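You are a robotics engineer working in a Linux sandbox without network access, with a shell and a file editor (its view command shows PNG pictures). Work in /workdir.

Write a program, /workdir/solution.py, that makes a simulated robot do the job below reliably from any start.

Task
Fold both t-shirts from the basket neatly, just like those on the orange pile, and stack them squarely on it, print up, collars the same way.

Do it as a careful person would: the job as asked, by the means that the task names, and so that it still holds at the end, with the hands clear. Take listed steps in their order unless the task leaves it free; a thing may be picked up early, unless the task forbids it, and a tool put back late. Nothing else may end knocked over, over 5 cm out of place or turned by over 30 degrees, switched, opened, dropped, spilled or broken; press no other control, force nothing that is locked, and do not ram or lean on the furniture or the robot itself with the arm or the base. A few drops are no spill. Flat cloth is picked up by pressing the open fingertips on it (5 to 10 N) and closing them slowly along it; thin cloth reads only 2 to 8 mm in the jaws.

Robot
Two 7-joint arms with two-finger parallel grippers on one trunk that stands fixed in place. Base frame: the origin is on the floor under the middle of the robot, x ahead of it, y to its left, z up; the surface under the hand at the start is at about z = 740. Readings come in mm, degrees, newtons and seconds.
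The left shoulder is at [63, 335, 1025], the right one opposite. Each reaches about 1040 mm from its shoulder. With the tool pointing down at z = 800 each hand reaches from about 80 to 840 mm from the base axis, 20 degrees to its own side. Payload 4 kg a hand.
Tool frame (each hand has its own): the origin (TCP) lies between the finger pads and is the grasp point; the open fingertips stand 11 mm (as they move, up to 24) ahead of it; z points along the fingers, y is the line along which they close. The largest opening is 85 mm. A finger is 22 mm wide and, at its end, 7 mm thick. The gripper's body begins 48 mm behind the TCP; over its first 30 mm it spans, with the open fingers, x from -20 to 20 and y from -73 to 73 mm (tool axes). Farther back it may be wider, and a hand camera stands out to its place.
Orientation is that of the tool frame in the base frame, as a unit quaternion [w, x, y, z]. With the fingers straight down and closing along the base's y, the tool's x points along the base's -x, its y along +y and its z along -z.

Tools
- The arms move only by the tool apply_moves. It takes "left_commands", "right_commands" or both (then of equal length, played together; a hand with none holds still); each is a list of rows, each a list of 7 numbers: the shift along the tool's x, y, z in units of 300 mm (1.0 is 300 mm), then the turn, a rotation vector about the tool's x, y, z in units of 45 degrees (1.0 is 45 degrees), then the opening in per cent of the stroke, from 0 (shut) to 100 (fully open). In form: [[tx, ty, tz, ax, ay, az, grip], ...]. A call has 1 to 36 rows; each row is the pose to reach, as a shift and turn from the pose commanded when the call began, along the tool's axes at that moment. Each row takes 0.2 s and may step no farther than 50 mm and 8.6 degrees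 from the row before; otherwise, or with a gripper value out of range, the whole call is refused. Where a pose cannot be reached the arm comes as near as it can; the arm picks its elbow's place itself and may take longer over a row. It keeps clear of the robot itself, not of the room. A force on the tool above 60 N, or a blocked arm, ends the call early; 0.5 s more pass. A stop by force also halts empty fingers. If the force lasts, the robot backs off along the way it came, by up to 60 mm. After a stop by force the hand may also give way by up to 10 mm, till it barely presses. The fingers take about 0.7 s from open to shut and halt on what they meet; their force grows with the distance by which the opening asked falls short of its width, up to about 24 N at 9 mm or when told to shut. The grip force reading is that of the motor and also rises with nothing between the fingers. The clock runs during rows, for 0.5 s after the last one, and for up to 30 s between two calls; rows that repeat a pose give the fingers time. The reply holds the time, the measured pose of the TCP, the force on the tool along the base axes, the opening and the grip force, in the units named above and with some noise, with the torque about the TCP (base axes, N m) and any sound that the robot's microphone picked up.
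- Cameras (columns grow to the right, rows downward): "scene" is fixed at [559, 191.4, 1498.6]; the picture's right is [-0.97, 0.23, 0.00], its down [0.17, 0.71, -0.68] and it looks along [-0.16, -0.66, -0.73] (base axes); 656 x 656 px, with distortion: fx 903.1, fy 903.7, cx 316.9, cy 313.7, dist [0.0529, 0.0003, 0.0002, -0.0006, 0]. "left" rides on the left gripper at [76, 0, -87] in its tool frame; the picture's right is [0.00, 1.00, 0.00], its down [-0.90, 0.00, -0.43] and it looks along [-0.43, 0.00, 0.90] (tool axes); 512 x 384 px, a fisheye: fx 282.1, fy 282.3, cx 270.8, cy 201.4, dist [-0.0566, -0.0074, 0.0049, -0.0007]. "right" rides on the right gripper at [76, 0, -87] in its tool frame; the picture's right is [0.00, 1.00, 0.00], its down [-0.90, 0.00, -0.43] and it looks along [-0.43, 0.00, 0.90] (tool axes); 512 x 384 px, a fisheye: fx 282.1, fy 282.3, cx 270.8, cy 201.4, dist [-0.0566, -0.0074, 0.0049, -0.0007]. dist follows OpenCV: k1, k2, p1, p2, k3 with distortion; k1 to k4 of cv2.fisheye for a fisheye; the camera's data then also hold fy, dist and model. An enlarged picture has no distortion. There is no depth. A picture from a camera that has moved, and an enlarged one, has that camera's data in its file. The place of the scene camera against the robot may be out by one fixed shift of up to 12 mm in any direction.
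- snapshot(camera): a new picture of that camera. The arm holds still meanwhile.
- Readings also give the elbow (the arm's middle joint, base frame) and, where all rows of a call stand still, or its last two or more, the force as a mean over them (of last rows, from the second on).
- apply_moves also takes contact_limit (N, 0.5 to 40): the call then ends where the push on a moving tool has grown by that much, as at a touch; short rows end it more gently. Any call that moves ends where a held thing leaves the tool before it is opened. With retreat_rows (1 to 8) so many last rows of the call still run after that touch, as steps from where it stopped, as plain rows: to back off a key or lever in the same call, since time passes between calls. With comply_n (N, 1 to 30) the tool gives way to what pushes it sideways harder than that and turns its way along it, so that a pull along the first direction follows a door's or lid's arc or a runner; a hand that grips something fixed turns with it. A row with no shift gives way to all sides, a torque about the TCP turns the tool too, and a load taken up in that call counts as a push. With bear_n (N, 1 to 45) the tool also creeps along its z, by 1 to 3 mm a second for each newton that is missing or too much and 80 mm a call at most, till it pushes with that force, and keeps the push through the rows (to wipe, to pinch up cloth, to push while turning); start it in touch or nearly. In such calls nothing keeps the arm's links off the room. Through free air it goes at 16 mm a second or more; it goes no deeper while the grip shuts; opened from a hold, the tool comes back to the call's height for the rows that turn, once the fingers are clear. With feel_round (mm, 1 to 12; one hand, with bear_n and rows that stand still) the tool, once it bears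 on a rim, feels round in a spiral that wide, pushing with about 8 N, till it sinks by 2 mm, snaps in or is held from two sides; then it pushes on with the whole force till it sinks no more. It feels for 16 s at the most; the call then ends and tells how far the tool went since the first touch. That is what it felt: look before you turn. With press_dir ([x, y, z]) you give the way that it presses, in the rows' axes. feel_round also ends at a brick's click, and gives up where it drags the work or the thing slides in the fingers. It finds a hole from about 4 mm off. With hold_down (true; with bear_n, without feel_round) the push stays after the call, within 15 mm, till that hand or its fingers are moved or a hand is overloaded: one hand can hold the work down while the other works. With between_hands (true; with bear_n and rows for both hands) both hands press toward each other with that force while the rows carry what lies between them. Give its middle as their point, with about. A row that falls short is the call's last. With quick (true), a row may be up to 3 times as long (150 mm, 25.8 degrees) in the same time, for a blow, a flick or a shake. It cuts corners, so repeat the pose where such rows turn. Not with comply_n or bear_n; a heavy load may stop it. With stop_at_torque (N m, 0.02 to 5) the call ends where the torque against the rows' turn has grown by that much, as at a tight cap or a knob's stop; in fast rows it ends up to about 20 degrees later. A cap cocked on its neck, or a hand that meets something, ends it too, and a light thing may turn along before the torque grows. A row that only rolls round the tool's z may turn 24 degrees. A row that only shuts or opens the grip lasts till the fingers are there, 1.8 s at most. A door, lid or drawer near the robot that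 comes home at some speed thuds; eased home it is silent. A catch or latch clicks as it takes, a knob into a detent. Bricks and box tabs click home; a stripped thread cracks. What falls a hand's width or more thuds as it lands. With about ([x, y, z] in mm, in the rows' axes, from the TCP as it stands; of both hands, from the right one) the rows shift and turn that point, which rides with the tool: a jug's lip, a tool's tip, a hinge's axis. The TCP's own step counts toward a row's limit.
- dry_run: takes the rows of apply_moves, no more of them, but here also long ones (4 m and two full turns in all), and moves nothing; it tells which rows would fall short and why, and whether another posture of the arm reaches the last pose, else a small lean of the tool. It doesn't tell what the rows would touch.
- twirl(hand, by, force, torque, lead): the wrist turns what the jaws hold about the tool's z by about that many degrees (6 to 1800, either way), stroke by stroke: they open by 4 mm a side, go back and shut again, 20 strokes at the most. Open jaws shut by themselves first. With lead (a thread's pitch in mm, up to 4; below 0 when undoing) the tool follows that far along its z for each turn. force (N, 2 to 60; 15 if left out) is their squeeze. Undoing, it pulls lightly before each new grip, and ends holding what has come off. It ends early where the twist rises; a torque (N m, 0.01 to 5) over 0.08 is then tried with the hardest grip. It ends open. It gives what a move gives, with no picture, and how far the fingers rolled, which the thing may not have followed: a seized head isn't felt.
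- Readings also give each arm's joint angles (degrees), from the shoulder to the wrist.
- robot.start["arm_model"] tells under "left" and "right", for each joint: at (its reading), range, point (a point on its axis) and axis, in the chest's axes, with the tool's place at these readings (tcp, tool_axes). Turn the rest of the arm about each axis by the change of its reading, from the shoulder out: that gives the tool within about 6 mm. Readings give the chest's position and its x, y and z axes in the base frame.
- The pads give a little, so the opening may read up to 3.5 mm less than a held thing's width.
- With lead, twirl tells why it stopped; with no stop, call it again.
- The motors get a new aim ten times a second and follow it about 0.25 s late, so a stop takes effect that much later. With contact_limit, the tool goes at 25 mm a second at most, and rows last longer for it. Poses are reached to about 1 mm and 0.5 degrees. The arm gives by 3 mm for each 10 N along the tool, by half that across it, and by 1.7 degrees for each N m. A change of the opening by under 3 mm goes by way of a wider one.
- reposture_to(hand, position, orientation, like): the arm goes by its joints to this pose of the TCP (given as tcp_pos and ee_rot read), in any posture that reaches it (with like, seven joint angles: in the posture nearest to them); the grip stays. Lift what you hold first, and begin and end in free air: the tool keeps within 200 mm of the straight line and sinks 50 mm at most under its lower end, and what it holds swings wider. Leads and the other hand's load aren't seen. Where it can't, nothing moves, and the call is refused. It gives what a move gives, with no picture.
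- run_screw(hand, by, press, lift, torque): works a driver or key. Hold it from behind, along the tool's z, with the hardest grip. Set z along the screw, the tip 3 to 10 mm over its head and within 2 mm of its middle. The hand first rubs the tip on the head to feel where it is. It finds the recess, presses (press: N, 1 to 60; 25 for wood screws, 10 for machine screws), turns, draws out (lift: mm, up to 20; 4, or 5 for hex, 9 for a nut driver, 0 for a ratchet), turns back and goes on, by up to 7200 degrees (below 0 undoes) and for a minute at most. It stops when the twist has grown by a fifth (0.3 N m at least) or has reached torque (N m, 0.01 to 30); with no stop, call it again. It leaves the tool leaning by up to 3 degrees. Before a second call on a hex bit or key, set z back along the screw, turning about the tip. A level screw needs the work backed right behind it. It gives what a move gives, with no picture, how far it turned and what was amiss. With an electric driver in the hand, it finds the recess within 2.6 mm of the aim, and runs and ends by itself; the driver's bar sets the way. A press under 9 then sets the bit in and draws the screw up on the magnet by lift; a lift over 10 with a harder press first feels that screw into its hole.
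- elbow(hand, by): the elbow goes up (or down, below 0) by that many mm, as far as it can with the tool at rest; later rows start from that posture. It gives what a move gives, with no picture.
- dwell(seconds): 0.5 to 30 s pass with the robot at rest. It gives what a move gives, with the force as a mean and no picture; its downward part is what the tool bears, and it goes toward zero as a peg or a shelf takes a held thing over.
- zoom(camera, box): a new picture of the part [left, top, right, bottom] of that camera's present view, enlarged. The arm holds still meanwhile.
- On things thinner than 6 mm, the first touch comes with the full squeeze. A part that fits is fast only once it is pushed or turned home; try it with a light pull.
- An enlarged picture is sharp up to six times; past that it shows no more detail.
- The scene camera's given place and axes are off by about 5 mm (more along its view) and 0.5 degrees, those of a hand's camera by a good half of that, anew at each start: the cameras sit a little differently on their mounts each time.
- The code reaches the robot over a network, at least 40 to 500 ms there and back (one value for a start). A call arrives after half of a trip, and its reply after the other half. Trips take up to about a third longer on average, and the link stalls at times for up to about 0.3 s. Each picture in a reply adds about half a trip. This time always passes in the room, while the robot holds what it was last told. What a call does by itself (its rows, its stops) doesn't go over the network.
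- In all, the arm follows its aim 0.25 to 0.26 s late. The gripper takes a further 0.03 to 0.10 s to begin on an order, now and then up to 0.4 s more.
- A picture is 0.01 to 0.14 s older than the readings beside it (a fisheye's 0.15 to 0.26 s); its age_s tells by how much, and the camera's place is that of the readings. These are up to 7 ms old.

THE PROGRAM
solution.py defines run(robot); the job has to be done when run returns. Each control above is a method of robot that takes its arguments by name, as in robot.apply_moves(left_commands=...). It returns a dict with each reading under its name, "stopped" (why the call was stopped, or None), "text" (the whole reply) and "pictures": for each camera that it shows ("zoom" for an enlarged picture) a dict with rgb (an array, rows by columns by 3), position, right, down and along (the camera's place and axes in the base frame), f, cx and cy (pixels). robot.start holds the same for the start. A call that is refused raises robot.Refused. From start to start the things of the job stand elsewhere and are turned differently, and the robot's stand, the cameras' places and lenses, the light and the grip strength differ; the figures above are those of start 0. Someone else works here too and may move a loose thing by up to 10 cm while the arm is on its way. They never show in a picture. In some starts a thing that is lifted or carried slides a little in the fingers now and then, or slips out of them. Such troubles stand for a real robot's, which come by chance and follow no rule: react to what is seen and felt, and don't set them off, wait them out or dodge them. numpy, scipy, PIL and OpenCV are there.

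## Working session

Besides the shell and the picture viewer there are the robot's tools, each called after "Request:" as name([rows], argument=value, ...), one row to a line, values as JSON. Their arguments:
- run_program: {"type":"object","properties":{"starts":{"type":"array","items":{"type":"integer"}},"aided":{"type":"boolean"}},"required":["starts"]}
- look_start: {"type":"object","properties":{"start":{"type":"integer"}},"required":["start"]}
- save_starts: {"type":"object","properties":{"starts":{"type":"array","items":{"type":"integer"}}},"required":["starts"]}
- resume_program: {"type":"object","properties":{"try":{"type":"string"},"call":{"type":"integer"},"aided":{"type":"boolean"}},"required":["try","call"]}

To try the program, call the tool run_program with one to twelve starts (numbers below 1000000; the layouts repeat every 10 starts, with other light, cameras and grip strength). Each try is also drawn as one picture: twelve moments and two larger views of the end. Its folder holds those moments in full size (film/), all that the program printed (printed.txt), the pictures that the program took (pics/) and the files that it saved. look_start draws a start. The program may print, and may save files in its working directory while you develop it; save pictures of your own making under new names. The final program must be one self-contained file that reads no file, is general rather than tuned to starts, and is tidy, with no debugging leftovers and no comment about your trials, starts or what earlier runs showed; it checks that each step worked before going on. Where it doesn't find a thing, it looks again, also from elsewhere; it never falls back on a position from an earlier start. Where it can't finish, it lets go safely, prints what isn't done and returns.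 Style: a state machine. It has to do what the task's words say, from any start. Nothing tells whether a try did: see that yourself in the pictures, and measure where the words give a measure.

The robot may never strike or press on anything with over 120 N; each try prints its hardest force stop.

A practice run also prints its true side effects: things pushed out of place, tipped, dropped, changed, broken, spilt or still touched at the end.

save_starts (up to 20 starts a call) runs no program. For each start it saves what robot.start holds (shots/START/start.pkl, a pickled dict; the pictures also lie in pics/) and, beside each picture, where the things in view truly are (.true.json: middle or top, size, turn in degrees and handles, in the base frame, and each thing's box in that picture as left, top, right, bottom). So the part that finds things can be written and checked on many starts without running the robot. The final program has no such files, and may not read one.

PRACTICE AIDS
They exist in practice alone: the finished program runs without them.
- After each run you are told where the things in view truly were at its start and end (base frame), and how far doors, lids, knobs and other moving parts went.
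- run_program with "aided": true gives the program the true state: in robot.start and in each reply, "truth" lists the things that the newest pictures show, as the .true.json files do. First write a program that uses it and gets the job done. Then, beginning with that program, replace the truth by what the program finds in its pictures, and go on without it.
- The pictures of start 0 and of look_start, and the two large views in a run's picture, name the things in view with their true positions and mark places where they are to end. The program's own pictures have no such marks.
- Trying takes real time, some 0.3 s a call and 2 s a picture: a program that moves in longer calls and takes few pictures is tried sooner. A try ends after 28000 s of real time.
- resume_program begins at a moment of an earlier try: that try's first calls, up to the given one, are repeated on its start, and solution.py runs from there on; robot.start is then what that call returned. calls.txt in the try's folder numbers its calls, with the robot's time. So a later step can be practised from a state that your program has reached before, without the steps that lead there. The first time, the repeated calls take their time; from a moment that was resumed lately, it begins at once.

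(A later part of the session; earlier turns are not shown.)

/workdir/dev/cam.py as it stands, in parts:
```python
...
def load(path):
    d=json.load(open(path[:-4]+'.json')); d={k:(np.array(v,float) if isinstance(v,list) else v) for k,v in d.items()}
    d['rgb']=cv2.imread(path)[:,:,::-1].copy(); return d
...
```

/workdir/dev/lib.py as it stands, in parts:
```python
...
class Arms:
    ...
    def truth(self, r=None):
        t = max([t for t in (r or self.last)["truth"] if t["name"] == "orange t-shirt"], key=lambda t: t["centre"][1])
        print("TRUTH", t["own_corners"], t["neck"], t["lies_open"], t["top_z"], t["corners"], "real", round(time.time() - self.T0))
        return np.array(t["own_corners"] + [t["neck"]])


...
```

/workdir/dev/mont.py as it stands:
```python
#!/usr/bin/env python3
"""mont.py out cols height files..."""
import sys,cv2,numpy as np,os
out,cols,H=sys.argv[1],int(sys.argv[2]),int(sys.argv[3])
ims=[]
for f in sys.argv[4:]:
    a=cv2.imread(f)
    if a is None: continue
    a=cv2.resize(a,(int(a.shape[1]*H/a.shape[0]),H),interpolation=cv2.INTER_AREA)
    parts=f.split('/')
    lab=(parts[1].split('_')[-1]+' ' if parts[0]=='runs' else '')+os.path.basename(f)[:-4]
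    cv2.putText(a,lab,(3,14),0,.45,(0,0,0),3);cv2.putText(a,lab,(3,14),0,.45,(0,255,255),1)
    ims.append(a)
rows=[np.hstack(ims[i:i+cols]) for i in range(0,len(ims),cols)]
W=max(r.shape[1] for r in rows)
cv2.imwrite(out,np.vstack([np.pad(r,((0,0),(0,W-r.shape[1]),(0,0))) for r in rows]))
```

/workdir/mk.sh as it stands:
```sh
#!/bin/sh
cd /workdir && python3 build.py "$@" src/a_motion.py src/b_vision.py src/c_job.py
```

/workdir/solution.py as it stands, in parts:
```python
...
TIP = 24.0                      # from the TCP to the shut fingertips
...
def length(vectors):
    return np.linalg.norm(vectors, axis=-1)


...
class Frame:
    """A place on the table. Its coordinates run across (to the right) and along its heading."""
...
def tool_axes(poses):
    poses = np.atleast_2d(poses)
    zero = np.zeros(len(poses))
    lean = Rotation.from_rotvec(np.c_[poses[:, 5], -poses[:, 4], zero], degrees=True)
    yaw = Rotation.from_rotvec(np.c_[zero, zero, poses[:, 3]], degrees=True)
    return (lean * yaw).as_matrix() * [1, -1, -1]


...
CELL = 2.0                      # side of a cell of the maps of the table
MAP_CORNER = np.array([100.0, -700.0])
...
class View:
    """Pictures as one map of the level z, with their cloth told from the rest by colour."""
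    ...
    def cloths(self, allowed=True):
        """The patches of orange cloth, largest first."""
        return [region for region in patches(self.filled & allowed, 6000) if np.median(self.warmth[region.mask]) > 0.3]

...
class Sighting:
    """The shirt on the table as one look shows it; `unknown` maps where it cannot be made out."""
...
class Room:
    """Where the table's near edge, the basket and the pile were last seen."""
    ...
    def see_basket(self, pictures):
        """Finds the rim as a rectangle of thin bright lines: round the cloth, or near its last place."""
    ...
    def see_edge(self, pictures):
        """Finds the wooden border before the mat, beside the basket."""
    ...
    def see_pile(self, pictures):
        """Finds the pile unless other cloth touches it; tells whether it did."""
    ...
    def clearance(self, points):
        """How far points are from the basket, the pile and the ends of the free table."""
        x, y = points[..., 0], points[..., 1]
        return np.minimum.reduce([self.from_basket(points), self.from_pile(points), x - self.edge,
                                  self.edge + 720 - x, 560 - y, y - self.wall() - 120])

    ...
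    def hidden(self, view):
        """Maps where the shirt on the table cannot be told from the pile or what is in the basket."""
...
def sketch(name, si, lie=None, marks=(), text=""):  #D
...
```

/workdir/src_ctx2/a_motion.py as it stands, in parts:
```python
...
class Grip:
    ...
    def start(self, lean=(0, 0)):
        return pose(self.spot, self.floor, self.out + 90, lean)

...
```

```bash
cd /workdir && ./mk.sh && cat > dev/t3.py <<'EOF'
import sys,os,pickle,numpy as np
sys.path.insert(0,'/workdir'); os.chdir('/tmp')
from solution import *
st=pickle.load(open('/workdir/shots/5/start.pkl','rb'))
model=st['arm_model']['right']
def track(model,joints,path,W=np.ones(7)):
    joints=np.array(joints,float); res=[]; turns=tool_axes(path)
    for k in range(1,len(path)):
        points, axes = np.vstack([model["point"], model["tcp"]]), np.array(model["axis"],float)
        for j, change in enumerate(np.radians(joints - model["at"])):
            turn = Rotation.from_rotvec(change * axes[j])
            points[j:], axes[j:] = points[j] + turn.apply(points[j:] - points[j]), turn.apply(axes[j:])
        tip=points[7]+TIP*turns[k-1][:,2]
        J=np.c_[np.cross(axes,tip-points[:7]),axes].T
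        d=np.r_[path[k,:3]-path[k-1,:3],Rotation.from_matrix(turns[k]@turns[k-1].T).as_rotvec()]
        res.append(np.r_[points[3]+[0,0,1025],joints]); joints=joints+np.degrees(W*(np.linalg.pinv(J*W)@d))
    return np.array(res)
def rows(key,step):
    ch=np.diff(key,axis=0); c=np.ceil(np.maximum(length(ch[:,:3])/step,length(ch[:,3:6])/7)); m=np.r_[0,np.cumsum(c)]
    return np.array([np.interp(np.arange(m[-1]+2),m,col) for col in key.T]).T
key=np.array([[570,-354,864,90,7.2,5,0],[529.5,-335,1040,90,16.2,9.6,0],[489,-316,1320,90,30.3,15,0],[791.1,100,1305,120,52.9,34.3,0],[851.7,135,1230,120,53.7,39.7,0],[817,115,1140,120,37.9,36.4,0],[479.3,-80,790,120,15.5,29.5,0],[410,-120,778,120,10.7,29.3,0]])
print(track(model,[-7,32,0,96,-8,47,102],rows(key,46))[::3].round())
EOF
python3 dev/t3.py
```

```text
[[ 281. -362. 1382.   -7.   32.    0.   96.   -8.   47.  102.]
 [ 165. -355. 1432.  -10.   15.   -2.   98.  -12.   56.  104.]
 [  82. -340. 1445.  -13.    3.   -2.   92.  -15.   69.  105.]
 [  38. -330. 1445.  -14.   -3.   -1.   79.  -19.   83.  103.]
 [  32. -330. 1445.  -12.   -4.   -3.   68.  -21.   87.   99.]
 [  67. -336. 1446.   -4.    1.  -13.   69.  -15.   70.   92.]
 [ 132. -328. 1440.    6.   10.  -19.   67.   -5.   54.   86.]
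 [ 209. -285. 1416.   19.   22.  -19.   58.    7.   43.   82.]
 [ 274. -235. 1375.   25.   34.  -17.   50.   13.   33.   82.]
 [ 317. -237. 1345.   21.   41.  -22.   51.   10.   28.   86.]
 [ 315. -271. 1355.   14.   39.  -28.   63.    6.   32.   90.]
 [ 283. -313. 1382.    6.   33.  -33.   89.    3.   19.   92.]
 [ 274. -344. 1387.   -2.   31.  -39.  109.    1.    8.   95.]
 [ 293. -365. 1374.   -7.   35.  -41.  126.    2.   -4.   97.]
 [ 321. -387. 1350.  -11.   40.  -40.  141.    5.  -16.   99.]]
```

```bash
cd /workdir && python3 - <<'EOF'
import re
t=open('dev/t3.py').read()
a=t.index('def track'); b=t.index('def rows')
t=t[:a]+'''def track(model,joints,path):
    changes, res = np.radians(np.subtract(joints, model["at"])), []
    for goal, goal_axes in zip(path[1:], tool_axes(path[1:])):
        for _ in range(2):
            points, axes = np.vstack([model["point"], model["tcp"]]) + [0, 0, 1025], np.vstack([model["axis"], model["tool_axes"]])
            for j, change in enumerate(changes):
                turn = Rotation.from_rotvec(change * axes[j])
                points[j:], axes[j:] = points[j] + turn.apply(points[j:] - points[j]), turn.apply(axes[j:])
            error = np.r_[goal[:3] - TIP * goal_axes[:, 2] - points[7], Rotation.from_matrix(goal_axes @ axes[7:]).as_rotvec()]
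            changes += np.linalg.pinv(np.c_[np.cross(axes[:7], points[7] - points[:7]), axes[:7]].T) @ error
        res.append(np.r_[points[3], np.degrees(changes) + model["at"]])
    return np.array(res[:1]+res)
'''+t[b:]
t+='''
print(track(model,[-7,32,0,96,-8,47,102],rows(key,46))[-1].round())
key=np.array([[766,-65,753,52.5,22,29,0],[800,-80,930,-10,30,28,0],[870,-98,1122,-75,38,27,0],[830,-108,1060,-75,36,25,0],[514,-190,790,-60,31,21,0]])
print(track(model,[9.6, 55, 1.2, 70, -39.7, 35, 68.3],rows(key,40))[::3].round())
'''
open('dev/t3.py','w').write(t)
EOF
time python3 dev/t3.py
```

```text
[[ 240. -360. 1404.   -8.   26.   -1.   97.   -9.   49.  102.]
 [ 167. -354. 1431.  -10.   15.   -2.   96.  -12.   56.  104.]
 [  92. -342. 1444.  -12.    5.   -2.   88.  -15.   69.  104.]
 [  56. -334. 1446.  -14.   -0.   -1.   75.  -19.   83.  102.]
 [  59. -335. 1446.  -12.    0.   -3.   63.  -20.   86.   97.]
 [  99. -337. 1444.   -2.    6.  -11.   63.  -15.   70.   92.]
 [ 164. -321. 1433.    8.   15.  -14.   59.   -6.   57.   88.]
 [ 238. -275. 1402.   19.   27.  -14.   49.    3.   47.   87.]
 [ 307. -226. 1349.   24.   40.  -13.   37.    6.   40.   89.]
 [ 348. -225. 1314.   21.   47.  -18.   36.    3.   37.   93.]
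 [ 337. -259. 1334.   16.   44.  -22.   49.   -1.   39.   95.]
 [ 307. -305. 1365.    7.   37.  -27.   77.   -4.   26.  100.]
 [ 297. -344. 1373.   -2.   35.  -34.   98.   -6.   16.  105.]
 [ 311. -379. 1359.   -9.   38.  -38.  115.   -6.    4.  109.]
 [ 329. -419. 1336.  -17.   43.  -40.  130.   -3.   -4.  112.]]
[ 323. -439. 1335.  -21.   43.  -42.  134.   -1.   -5.  113.]
[[ 415. -287. 1247.    7.   59.   -6.   73.  -45.   28.   74.]
 [ 403. -280. 1264.    9.   55.   -1.   73.  -48.   30.   62.]
 [ 381. -265. 1289.   12.   51.    5.   72.  -51.   34.   42.]
 [ 361. -252. 1309.   16.   47.   12.   70.  -52.   38.   21.]
 [ 348. -241. 1318.   18.   46.   18.   65.  -53.   44.   -2.]
 [ 345. -234. 1319.   20.   45.   25.   57.  -53.   50.  -26.]
 [ 351. -233. 1313.   20.   46.   30.   46.  -53.   57.  -51.]
 [ 338. -228. 1324.   21.   45.   33.   49.  -54.   57.  -63.]
 [ 289. -231. 1364.   24.   36.   28.   77.  -57.   43.  -44.]
 [ 260. -259. 1388.   21.   30.   19.  101.  -69.   29.  -19.]
 [ 261. -292. 1392.   12.   29.    8.  120. -104.   21.   27.]
 [ 296. -250. 1364.   19.   37.   19.  137. -133.   39.   64.]]
real	0m0.508s
user	0m0.552s
sys	0m0.069s
```

```bash
cd /workdir && grep elbow -B1 runs/019_start5/calls.txt; F=""; for s in 3 7 9; do n=$(ls runs/018_start$s/pics/*.png | grep -n zoom | head -1 | cut -d: -f1); F="$F $(ls runs/018_start$s/pics/*.png | head -$n | tail -5)"; done; echo $F; python3 dev/mont.py view/a.png 5 300 $F; grep -A22 "stack t=" runs/018_start9/log.txt | cut -c1-250
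```

```text
18 45.9 s apply_moves
19 49.9 s elbow
--
23 71.0 s apply_moves
24 74.9 s elbow
runs/018_start3/pics/009_left.png runs/018_start3/pics/012_right.png runs/018_start3/pics/014_right.png runs/018_start3/pics/017_right.png runs/018_start3/pics/019_right.png runs/018_start7/pics/248_left.png runs/018_start7/pics/258_left.png runs/018_start7/pics/259_right.png runs/018_start7/pics/264_left.png runs/018_start7/pics/265_zoom.png runs/018_start9/pics/009_left.png runs/018_start9/pics/012_right.png runs/018_start9/pics/014_right.png runs/018_start9/pics/017_right.png runs/018_start9/pics/019_right.png
== 39 stack t=708 real=2584
  712.5: travel 4.9s/6 right [ 430. -278. 1050.    0.   10.    0.   85.] [  9.   1.   0. 101.   2.  68. -10.] [9.8, 1.2, 0.5, 101.1, 1.8, 67.8, -10.1] 
  715.2: travel 2.7s/3 left [ 611.7   94.4 1060.     0.    15.     0.    85. ] [ 27.  30.   0.  62.   7.  75. -28.] [26.1, 29.7, -1.5, 61.8, 8.0, 75.3, -28.5] 
  bundle [(Frame(([631.9,  93.6]), angle=16.98), ([172.8, 204.9]), ([594.8,  77. ]))]
  plan 0.4 0.4 Frame(([460.6, 352.9]), angle=16.19) {'left': (([667., 165.]), 17, ([107.,   4., -13.])), 'right': (([701.,  54.]), 17, ([287.,   1.,  29.]))}
  723.1: travel 7.9s/6 left [694.1 172.1 872.6 107.    4.  -13.   56. ] [   8.   49.    0.   60.  -14.   66. -110.] [8.2, 49.1, 1.4, 60.1, -14.7, 65.5, -108.9] 
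  727.9: travel 4.8s/5 right [727.7  64.4 880.6 287.    1.1  28.8  56. ] [ 19.  67.   0.  26. -27.  77. -89.] [19.6, 67.4, 1.0, 25.0, -28.1, 77.8, -88.5] 
  729.4: 3 rows 1.5s/1   | l [693.7 173.6 801.8 107.    4.1 -13. ] err [-0.4  1.5 -1.9] o 56.5 F [ 0.1  0.  -0.1] | r [728.3  64.1 811.3 287.1   1.1  28.7] err [ 0.6 -0.3 -0.4] o 56.5 F [ 0.3 -0.2 -0.1] hardest press of base, trunk or arm so far: 61 
  732.3: 2 rows 2.9s/15   | l [692.9 174.8 745.8 107.    3.9 -13. ] err [-1.2  2.7  0.1] o 56.7 F [-0.1 -0.2  2.9] | r [729.4  65.3 755.  287.1   1.   28.8] err [1.7 0.8 1.3] o 56.5 F [-0.1 -0.5  4.1] hardest press of base, trunk or arm so far: 61 N 
  733.7: 3 rows 1.4s/16   | l [695.5 173.4 744.2 106.8   3.7 -13.1] err [1.4 1.3 6.5] o 57.3 F [-2.2  1.4  9.8] | r [729.4  65.9 753.7 287.1   0.9  28.7] err [1.6 1.5 8. ] o 57.1 F [-2.6 -1.6  9.1] hardest press of base, trunk or arm so far: 61 N sto
  736.2: 9 rows 2.5s/31   | l [667.2 165.8 753.9 107.2   4.1 -12.9] err [0.2 0.8 1.2] o 7.0 F [1.5 0.4 1.6] | r [701.   54.6 756.6 287.1   1.1  29. ] err [0.2 0.6 1.1] o 4.3 F [-0.3  0.4  0.8] hardest press of base, trunk or arm so far: 61 N stops so
  738.6: 8 rows 2.4s/23   | l [535.4 126.  989.  106.7   4.2 -13. ] err [-0.1 -0.9  0.1] o 6.3 F [ 0.8 -0.5 -0.7] | r [570.1  12.7 988.5 286.7   1.8  21.9] err [-0.4  0.5 -0.4] o 4.3 F [ 0.1 -0.4 -0.1] hardest press of base, trunk or arm so far: 61 N
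  741.2: 9 rows 2.6s/21   | l [460.2 414.7 950.6 106.3   4.5 -13.3] err [ 2.  -0.   1.7] o 6.3 F [ 0.6 -0.4  0.5] | r [493.5 299.9 949.7 286.2   6.7  24.6] err [1.8 0.4 0.9] o 4.3 F [-1.   1.3 -0.9] hardest press of base, trunk or arm so far: 61 N st
  744.5: 10 rows 3.3s/30   | l [594.5 453.9 801.2 105.8 -21.5 -21.4] err [ 0.  -0.5 -0.8] o 6.3 F [ 1.  -1.   1.4] | r [629.3 339.  801.6 285.8   8.   39.1] err [ 1.3 -0.1 -0.4] o 4.3 F [-1.7  2.   1.6] hardest press of base, trunk or arm so far: 61 
  748.5: 12 rows 4.0s/24   | l [628.7 468.4 903.6 106.2  -4.7 -38.7] err [ 0.8  1.1 -1.4] o 85.0 F [ 0.1  0.8 -0.7] | r [655.6 330.6 924.1 286.3  12.5  42.5] err [ 2.  -1.2 -1.1] o 85.0 F [-0.8  0.4  0. ] hardest press of base, trunk or arm so far: 6
== 40 check_pile t=748 real=2775
```

View /workdir/view/a.png

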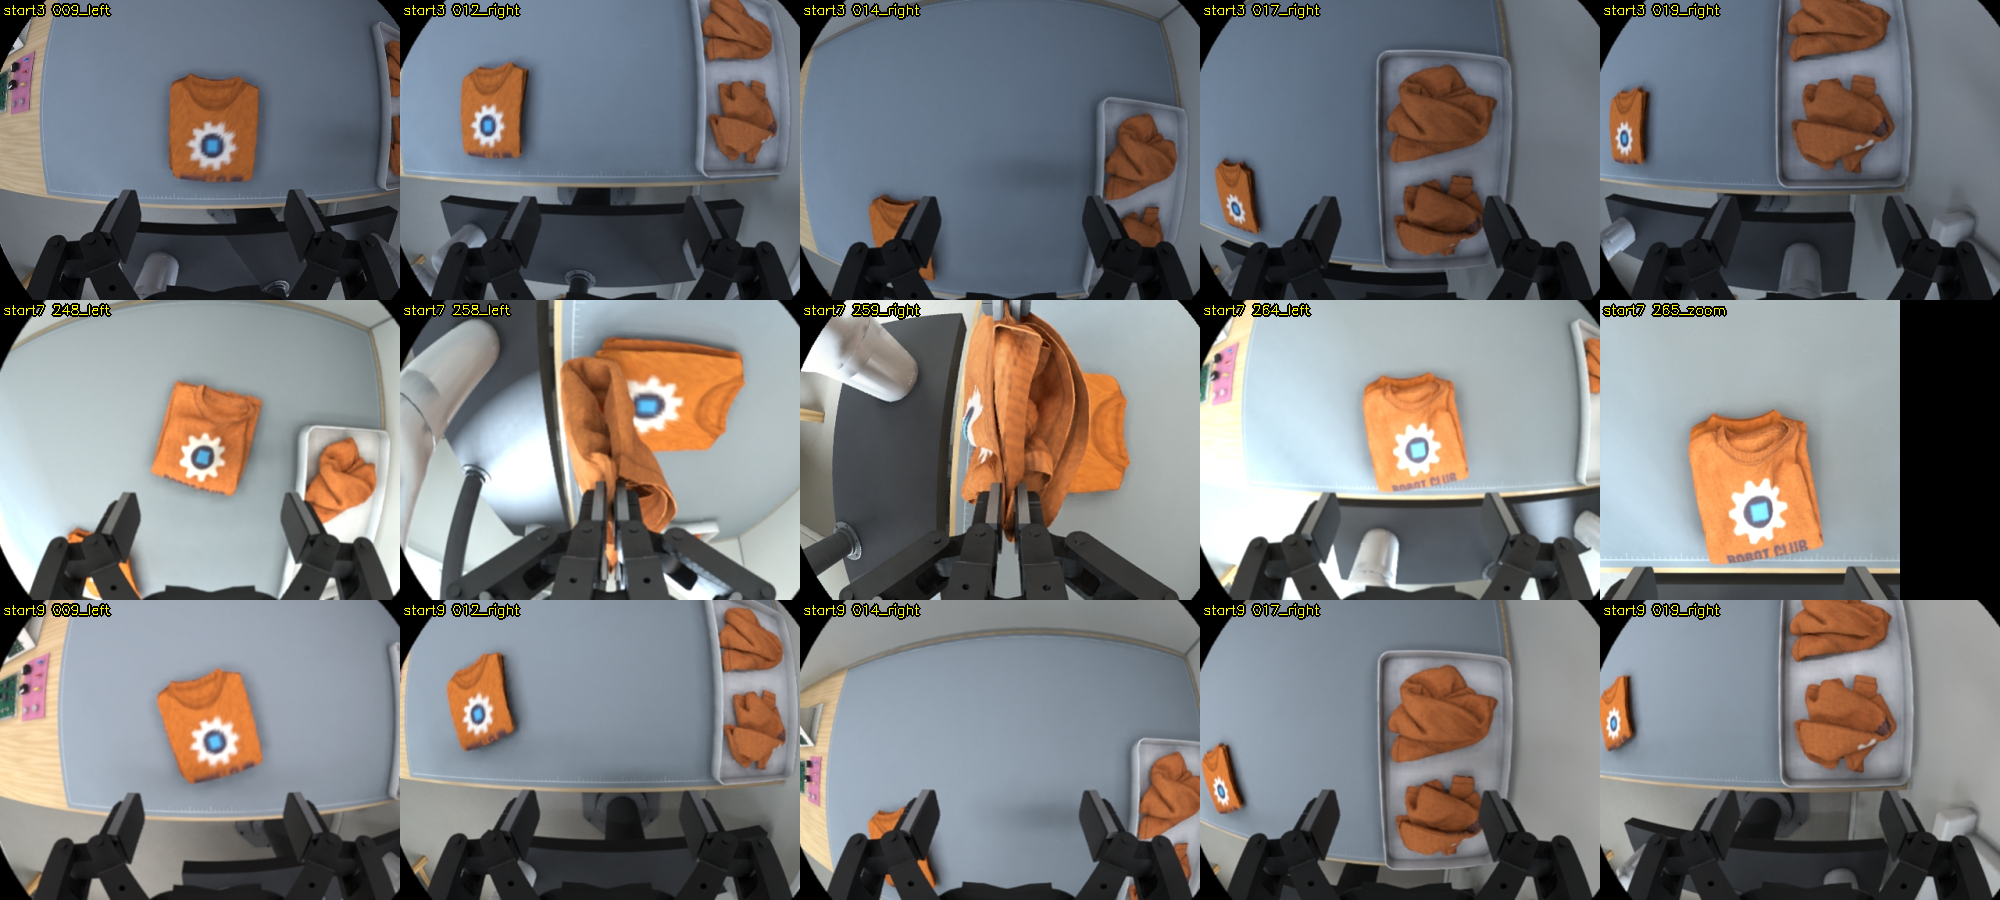

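```bash
cd /workdir && ls runs/018_start9/film | tail -3; F=""; for s in 3 9; do F="$F $(ls runs/018_start$s/pics/*.png | tail -3) $(ls runs/018_start$s/film/* | tail -1)"; done; python3 dev/mont.py view/a.png 4 380 $F; for s in 3 7 9; do tail -12 runs/018_start$s/truth.txt | grep -v folded | tail -3 | cut -c1-600; done
```

```text
09_485s.png
10_607s.png
11_749s.png
None {'name': 'orange t-shirt', 'centre': [324.0, 199.0, 870.0], 'corners': [[272.0, 119.0, 802.0], [339.0, 109.0, 961.0], [347.0, 292.0, 951.0], [304.0, 286.0, 798.0]], 'top_z': 991.0, 'own_corners': [[334.0, 219.0, 960.0], [347.0, 162.0, 955.0], [339.0, 177.0, 838.0], [340.0, 193.0, 850.0]], 'lies_open': 0.1, 'neck': [341.0, 224.0, 968.0]}
None {'name': 'orange t-shirt', 'centre': [634.0, -411.0, 770.0], 'corners': [[534.0, -319.0, 751.0], [599.0, -520.0, 752.0], [745.0, -446.0, 749.0], [696.0, -332.0, 775.0]], 'top_z': 817.0, 'own_corners': [[616.0, -403.0, 745.0], [650.0, -461.0, 745.0], [672.0, -498.0, 749.0], [568.0, -337.0, 745.0]], 'lies_open': 0.24, 'neck': [634.0, -526.0, 745.0]}
None {'name': 'orange t-shirt', 'centre': [324.0, 199.0, 870.0], 'corners': [[273.0, 118.0, 802.0], [339.0, 108.0, 961.0], [347.0, 292.0, 951.0], [304.0, 286.0, 798.0]], 'top_z': 991.0, 'own_corners': [[334.0, 219.0, 960.0], [346.0, 162.0, 955.0], [340.0, 177.0, 838.0], [341.0, 193.0, 850.0]], 'lies_open': 0.1, 'neck': [341.0, 224.0, 968.0]}
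None {'name': 'orange t-shirt', 'centre': [329.0, 246.0, 796.0], 'corners': [[222.0, 316.0, 781.0], [257.0, 137.0, 799.0], [444.0, 170.0, 790.0], [414.0, 345.0, 791.0]], 'top_z': 828.0, 'own_corners': [[410.0, 288.0, 792.0], [432.0, 228.0, 796.0], [310.0, 252.0, 786.0], [347.0, 242.0, 803.0]], 'lies_open': 0.25, 'neck': [431.0, 245.0, 791.0]}
None {'name': 'orange t-shirt', 'centre': [471.0, -45.0, 755.0], 'corners': [[243.0, -35.0, 757.0], [257.0, -85.0, 750.0], [690.0, -53.0, 757.0], [622.0, 15.0, 751.0]], 'top_z': 786.0, 'own_corners': [[499.0, 24.0, 743.0], [690.0, -53.0, 757.0], [664.0, -63.0, 744.0], [265.0, -40.0, 741.0]], 'lies_open': 0.38, 'neck': [425.0, -83.0, 742.0]}
None {'name': 'orange t-shirt', 'centre': [329.0, 246.0, 796.0], 'corners': [[222.0, 316.0, 781.0], [257.0, 137.0, 799.0], [444.0, 170.0, 790.0], [414.0, 345.0, 791.0]], 'top_z': 828.0, 'own_corners': [[410.0, 288.0, 792.0], [432.0, 228.0, 796.0], [310.0, 252.0, 786.0], [347.0, 242.0, 803.0]], 'lies_open': 0.25, 'neck': [431.0, 245.0, 791.0]}
None {'name': 'orange t-shirt', 'centre': [471.0, 378.0, 862.0], 'corners': [[375.0, 401.0, 818.0], [500.0, 267.0, 952.0], [541.0, 372.0, 790.0], [481.0, 483.0, 781.0]], 'top_z': 987.0, 'own_corners': [[485.0, 388.0, 970.0], [500.0, 472.0, 765.0], [511.0, 350.0, 835.0], [481.0, 371.0, 873.0]], 'lies_open': 0.14, 'neck': [489.0, 333.0, 958.0]}
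None {'name': 'orange t-shirt', 'centre': [728.0, -306.0, 770.0], 'corners': [[628.0, -216.0, 751.0], [696.0, -416.0, 752.0], [840.0, -340.0, 749.0], [790.0, -227.0, 775.0]], 'top_z': 817.0, 'own_corners': [[711.0, -299.0, 745.0], [746.0, -357.0, 745.0], [767.0, -393.0, 749.0], [662.0, -234.0, 745.0]], 'lies_open': 0.24, 'neck': [730.0, -421.0, 745.0]}
None {'name': 'orange t-shirt', 'centre': [471.0, 378.0, 862.0], 'corners': [[375.0, 400.0, 818.0], [500.0, 267.0, 952.0], [541.0, 372.0, 790.0], [481.0, 483.0, 781.0]], 'top_z': 987.0, 'own_corners': [[485.0, 388.0, 970.0], [500.0, 472.0, 765.0], [511.0, 349.0, 835.0], [481.0, 371.0, 873.0]], 'lies_open': 0.14, 'neck': [489.0, 333.0, 959.0]}
```

View /workdir/view/a.png

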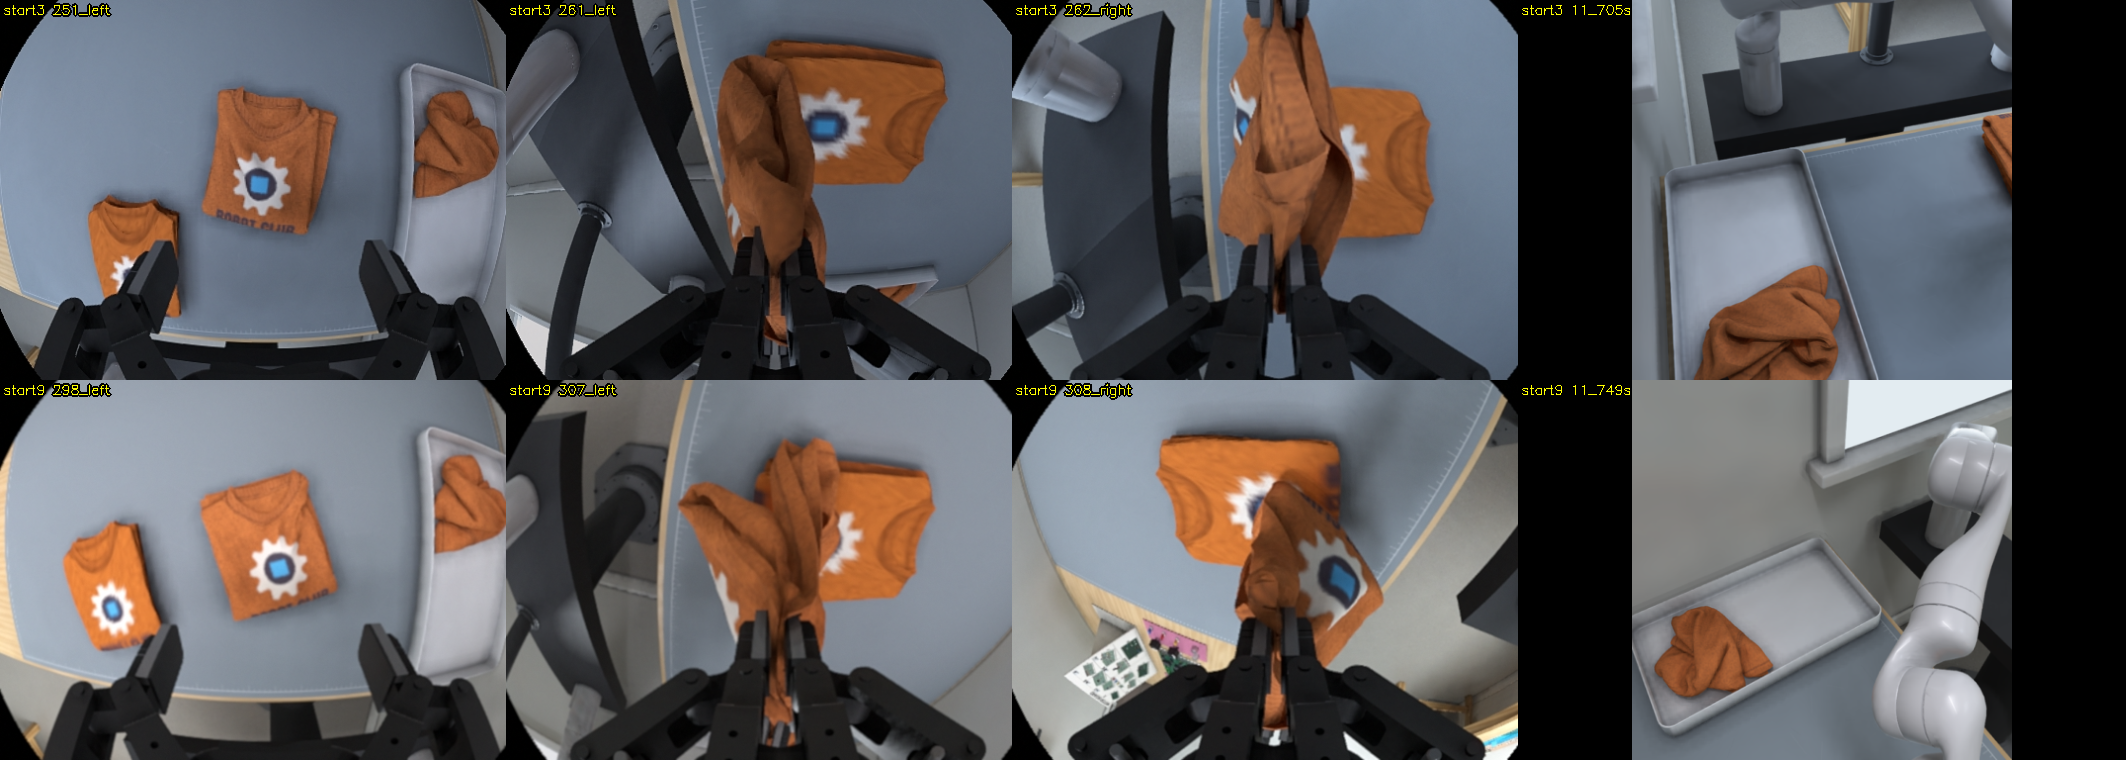

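```bash
cd /workdir && cat > dev/sz.py <<'EOF'
#!/usr/bin/env python3
"""sz.py cols size files.. : sketches cropped round the shirt"""
import sys,cv2,numpy as np
cols,H=int(sys.argv[1]),int(sys.argv[2]); ims=[]
for f in sys.argv[3:]:
    im=cv2.imread(f)
    if im is None: ims.append(np.zeros((H,H,3),'u1')); continue
    a=im.astype(int); m=((a[...,2]>150)&(a[...,2]-a[...,0]>70)).astype('u1'); m[405:]=0
    n,l,s,c=cv2.connectedComponentsWithStats(m); k=1+s[1:,4].argmax(); x,y=s[k,0]+s[k,2]//2,s[k,1]+s[k,3]//2
    o=cv2.resize(cv2.getRectSubPix(im,(280,280),(float(x),float(y))),(H,H),interpolation=cv2.INTER_CUBIC)
    o[-22:,:190]=im[408:430,:190]; cv2.putText(o,f.split('/')[1],(3,14),0,.45,(255,255,255)); ims.append(o)
while len(ims)%cols: ims.append(ims[0]*0)
cv2.imwrite('view/a.png',np.vstack([np.hstack(ims[i:i+cols]) for i in range(0,len(ims),cols)]))
EOF
R=runs/018_start; python3 dev/sz.py 5 390 ${R}1/s{30,32,34,36,99}.png ${R}3/s{20,22,24,26,28}.png ${R}7/s{21,23,25,27,29}.png ${R}9/s{30,32,34,36,38}.png; for s in 3 7; do grep -A12 "stack t=" runs/018_start$s/log.txt | grep " 9 rows" | grep -o " o [0-9.]*" | head -2; done; for s in 1 3 7 9; do grep -B1 -A1 "fold_in_half" runs/018_start$s/log.txt | grep -v ==| cut -c1-220; done
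```

```text
 o 4.3
 o 5.9
 o 4.1
 o 6.8
  strip Frame(([597.4,   7.9]), angle=195.38) [168.1 427.5] 0.99
  strip Frame(([670.9, -71.6]), angle=167.31) [171.2 433.1] 1.0
  plan 0.0 0.0 Frame(([694.7, -76.9]), angle=167.31) {'left': (([515.,  27.]), 167, ([257.,  -5., -23.])), 'right': (([488., -94.]), 167, ([257.,   5.,  24.]))}
  strip Frame(([628.4,  -0.2]), angle=162.94) [175.1 429.8] 0.95
  plan 5.4 4.9 Frame(([696.3, -21.1]), angle=162.94) {'left': (([479., 110.]), 163, ([433.,  -5., -13.])), 'right': (([443.,  -8.]), 163, ([433.,  11.,  35.]))}
  strip Frame(([620.4,  92.8]), angle=192.19) [170.6 424.8] 0.98
  plan 0.0 0.0 Frame(([726.3, 115.8]), angle=192.19) {'left': (([434., 116.]), 192, ([282.,   4., -21.])), 'right': (([460.,  -5.]), 192, ([282.,  -6.,  26.]))}[ WARN:0@0.039] global loadsave.cpp:275 findDecoder imread_('runs/018_start1/s99.png'): can't open/read file: check file path/integrity
```

View /workdir/view/a.png

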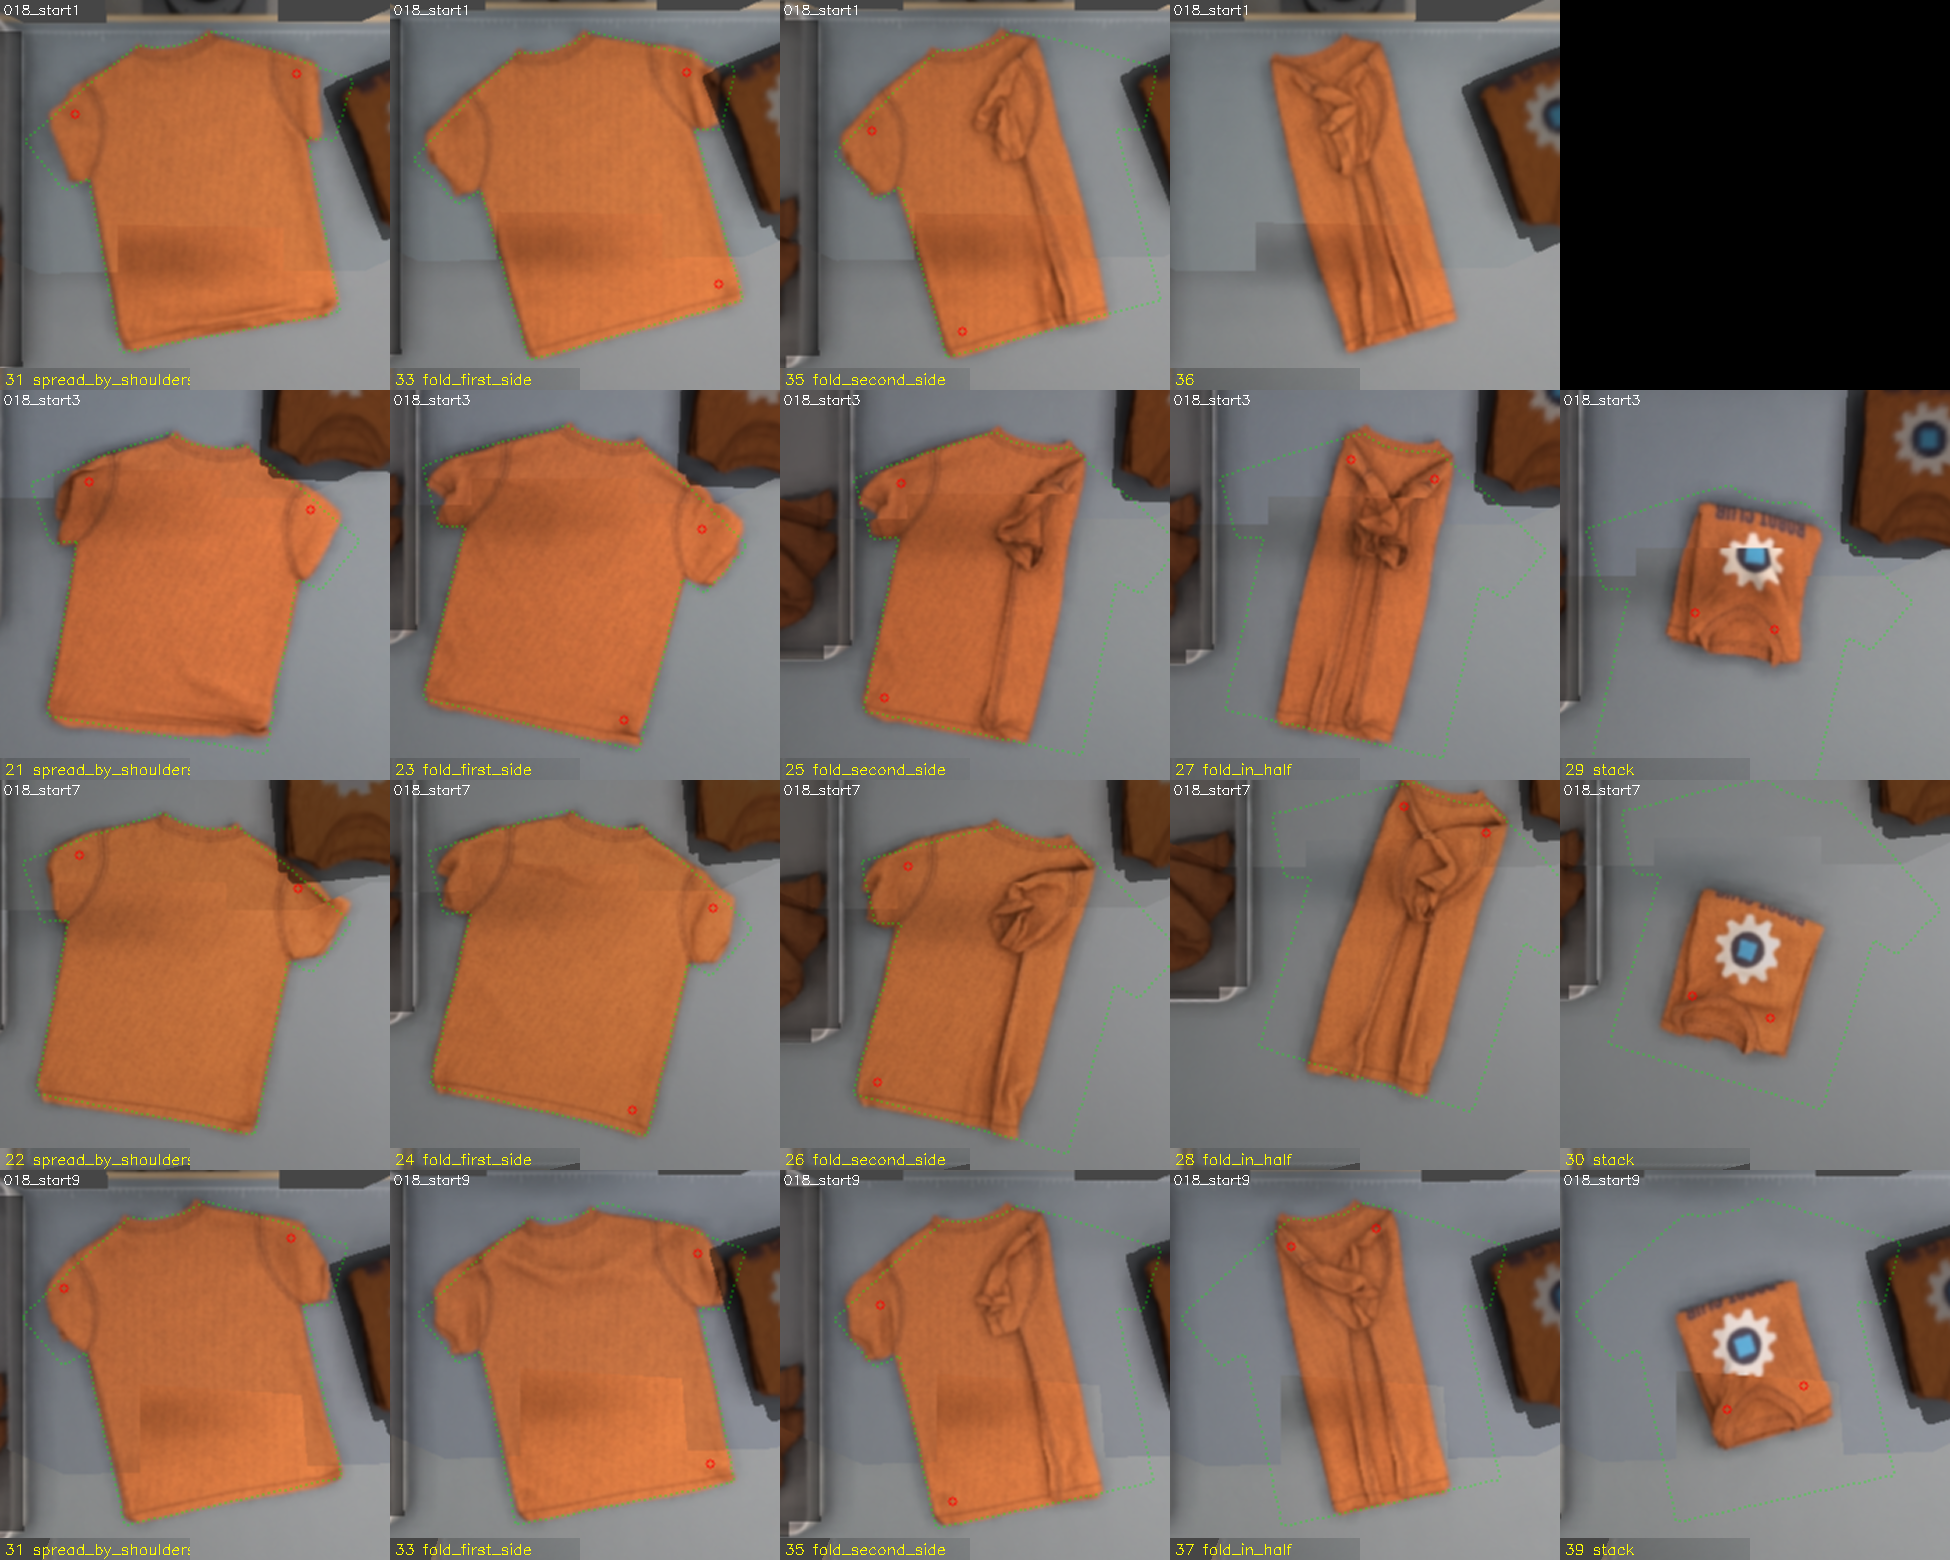

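```bash
cd /workdir; cat dev/t2.py; python3 - <<'EOF'
import ast
for s in (1,3,7,9):
    L=[ast.literal_eval(l[l.index('{'):]) for l in open(f'/workdir/runs/018_start{s}/truth.txt')]
    L=[t for t in L if 'lies_open' in t and t['centre'][1]>-250]
    o=[]
    for t in L:
        k=(t['lies_open'],t['centre'][2],t['top_z'])
        if not o or o[-1]!=k:o.append(k)
    print(s,o[-10:])
EOF
```

```text
"""t2.py run starts: re-evaluate the inspect pictures of a run"""
import sys,glob,re,os; sys.path[:0]=['/workdir','/workdir/dev']
import solution as S; from solution import *
from cam import load
def sightings(d):
    fs=sorted(glob.glob(d+'/pics/*.png'),key=lambda f:int(os.path.basename(f).split('_')[0])); k=[os.path.basename(f)[:-4].split('_')[1] for f in fs]
    R=Room(); S.log=lambda *a:0
    R.see_basket([load(fs[3])]); R.see_pile([load(fs[4])]); R.see_edge([load(fs[3])])
    for i in range(5,len(fs)-2):
        if k[i:i+3]==['left','right','right']:
            R.see_pile([load(fs[i])]); v=View([load(f) for f in fs[i+1:i+3]],746); u=R.hidden(v); c=[r for r in v.cloths(~u) if R.clearance(r.points).max()>20]
            if c: yield os.path.basename(fs[i])[:3],R,Sighting(v,c[0],u)
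if __name__=='__main__':
  ims=[]
  for s in sys.argv[2:]:
    for n,R,si in sightings(f'/workdir/runs/{sys.argv[1]}_start{s}'):
        J=Job.__new__(Job); J.sighting=si; J.room=R; J.spreads=0; J.last=None; J.shirt=None; L=[]; S.log=lambda *a:L.extend(a); r=J.next_unfolding().__name__; S.log=lambda *a:0
        im=sketch(None,si,J.shirt)[15:415,70:450].copy(); cv2.putText(im,r[-9:]+' '+' '.join('%.2f'%x for x in L if isinstance(x,float)),(2,392),0,.7,(0,255,255),2); ims.append(cv2.resize(im,(190,200),interpolation=cv2.INTER_AREA))
  while len(ims)%9: ims.append(ims[0]*0)
  cv2.imwrite('/workdir/view/a.png',np.vstack([np.hstack(ims[i:i+9]) for i in range(0,len(ims),9)]))
1 [(0.46, 753.0, 778.0), (0.57, 747.0, 771.0), (0.34, 753.0, 783.0), (0.49, 749.0, 776.0), (0.59, 749.0, 768.0), (0.92, 745.0, 779.0), (0.91, 745.0, 769.0), (0.95, 744.0, 767.0), (0.75, 746.0, 769.0), (0.5, 749.0, 789.0)]
3 [(0.49, 750.0, 775.0), (0.55, 751.0, 773.0), (0.67, 746.0, 765.0), (0.84, 746.0, 789.0), (0.91, 745.0, 766.0), (0.96, 744.0, 765.0), (0.73, 746.0, 781.0), (0.5, 749.0, 788.0), (0.26, 755.0, 789.0), (0.1, 870.0, 991.0)]
7 [(0.51, 748.0, 783.0), (0.26, 755.0, 787.0), (0.12, 866.0, 974.0), (0.25, 796.0, 828.0), (0.38, 755.0, 786.0), (0.25, 796.0, 828.0), (0.38, 755.0, 786.0), (0.25, 796.0, 828.0), (0.38, 755.0, 786.0), (0.25, 796.0, 828.0)]
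9 [(0.39, 751.0, 774.0), (0.58, 747.0, 767.0), (0.65, 745.0, 766.0), (0.89, 745.0, 771.0), (0.93, 745.0, 772.0), (0.93, 745.0, 771.0), (0.74, 745.0, 773.0), (0.5, 748.0, 785.0), (0.26, 754.0, 784.0), (0.14, 862.0, 987.0)]
```

```bash
cd /workdir && cat > dev/cache.py <<'EOF'
"""cache.py runs..: pickle the inspect pictures (file names + room) and the truth"""
import sys,glob,re,os,pickle,ast,copy; sys.path[:0]=['/workdir','/workdir/dev']
import solution as S; from solution import *
from cam import load
S.log=lambda *a:0
def build(d):
    fs=sorted(glob.glob(d+'/pics/*.png'),key=lambda f:int(os.path.basename(f).split('_')[0])); k=[os.path.basename(f)[:-4].split('_')[1] for f in fs]
    R=Room(); out=[]
    R.see_basket([load(fs[3])]); R.see_pile([load(fs[4])]); R.see_edge([load(fs[3])])
    for i in range(5,len(fs)-2):
        if k[i:i+3]==['left','right','right']: out.append((fs[i+1:i+3],(R.edge,R.basket.origin,R.basket.angle,R.pile.origin,R.pile.angle)))
    return out
def sighting(entry):
    fs,r=entry; R=Room(); R.edge=r[0]; R.basket=Frame(*r[1:3]); R.pile=Frame(*r[3:5])
    v=View([load(f) for f in fs],746); u=R.hidden(v); c=[r for r in v.cloths(~u) if R.clearance(r.points).max()>20]
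    return R,(Sighting(v,c[0],u) if c else None)
def entries(*runs): return [e for r in runs for e in pickle.load(open(f'/workdir/dev/c{r}.pkl','rb'))]
if __name__=='__main__':
    for r in sys.argv[1:]:
        E=[e for d in sorted(glob.glob(f'/workdir/runs/{r}_start*')) for e in build(d)]; pickle.dump(E,open(f'/workdir/dev/c{r}.pkl','wb')); print(r,len(E))
EOF
python3 dev/cache.py 017 018 && cat > /tmp/t4.py <<'EOF'
import sys; sys.path[:0]=['/workdir/dev']
from cache import *
ims=[]
for e in entries('017','018'):
    R,si=sighting(e)
    if not si: continue
    v,rg=si.view,si.region; w=np.median(v.warmth[rg.mask]); l=np.median(v.light[rg.mask])
    a=(rg.field<-8)&(v.warmth<0.7*w); near=(rg.field<45)&~si.unknown.mask
    b=near&(v.warmth<-0.2); c=(rg.field<25)&~si.unknown.mask&(v.light>1.45*l)
    im=sketch(None,si)//2; im[a]=(0,255,0); im[c]=(255,255,255); im[b]=(255,0,255)
    x,y=((rg.centre-MAP_CORNER)/CELL).astype(int) if 0 else (0,0)
    ims.append(im)
EOF
sed -i 's/im=sketch(None,si)\/\/2;/im=(v.rgb[...,::-1]*.6).clip(0,255).astype("u1");/; s/    x,y=.*/    y,x=(rg.centre-MAP_CORNER)\/CELL; im=cv2.resize(cv2.getRectSubPix(im,(260,260),(x,y)),(140,140),interpolation=cv2.INTER_AREA)/' /tmp/t4.py && cat >> /tmp/t4.py <<'EOF'
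while len(ims)%14: ims.append(ims[0]*0)
cv2.imwrite('/workdir/view/a.png',np.vstack([np.hstack(ims[i:i+14]) for i in range(0,len(ims),14)]))
EOF
time python3 /tmp/t4.py
```

```text
017 50
018 87
real	0m48.097s
user	0m46.693s
sys	0m0.957s
```

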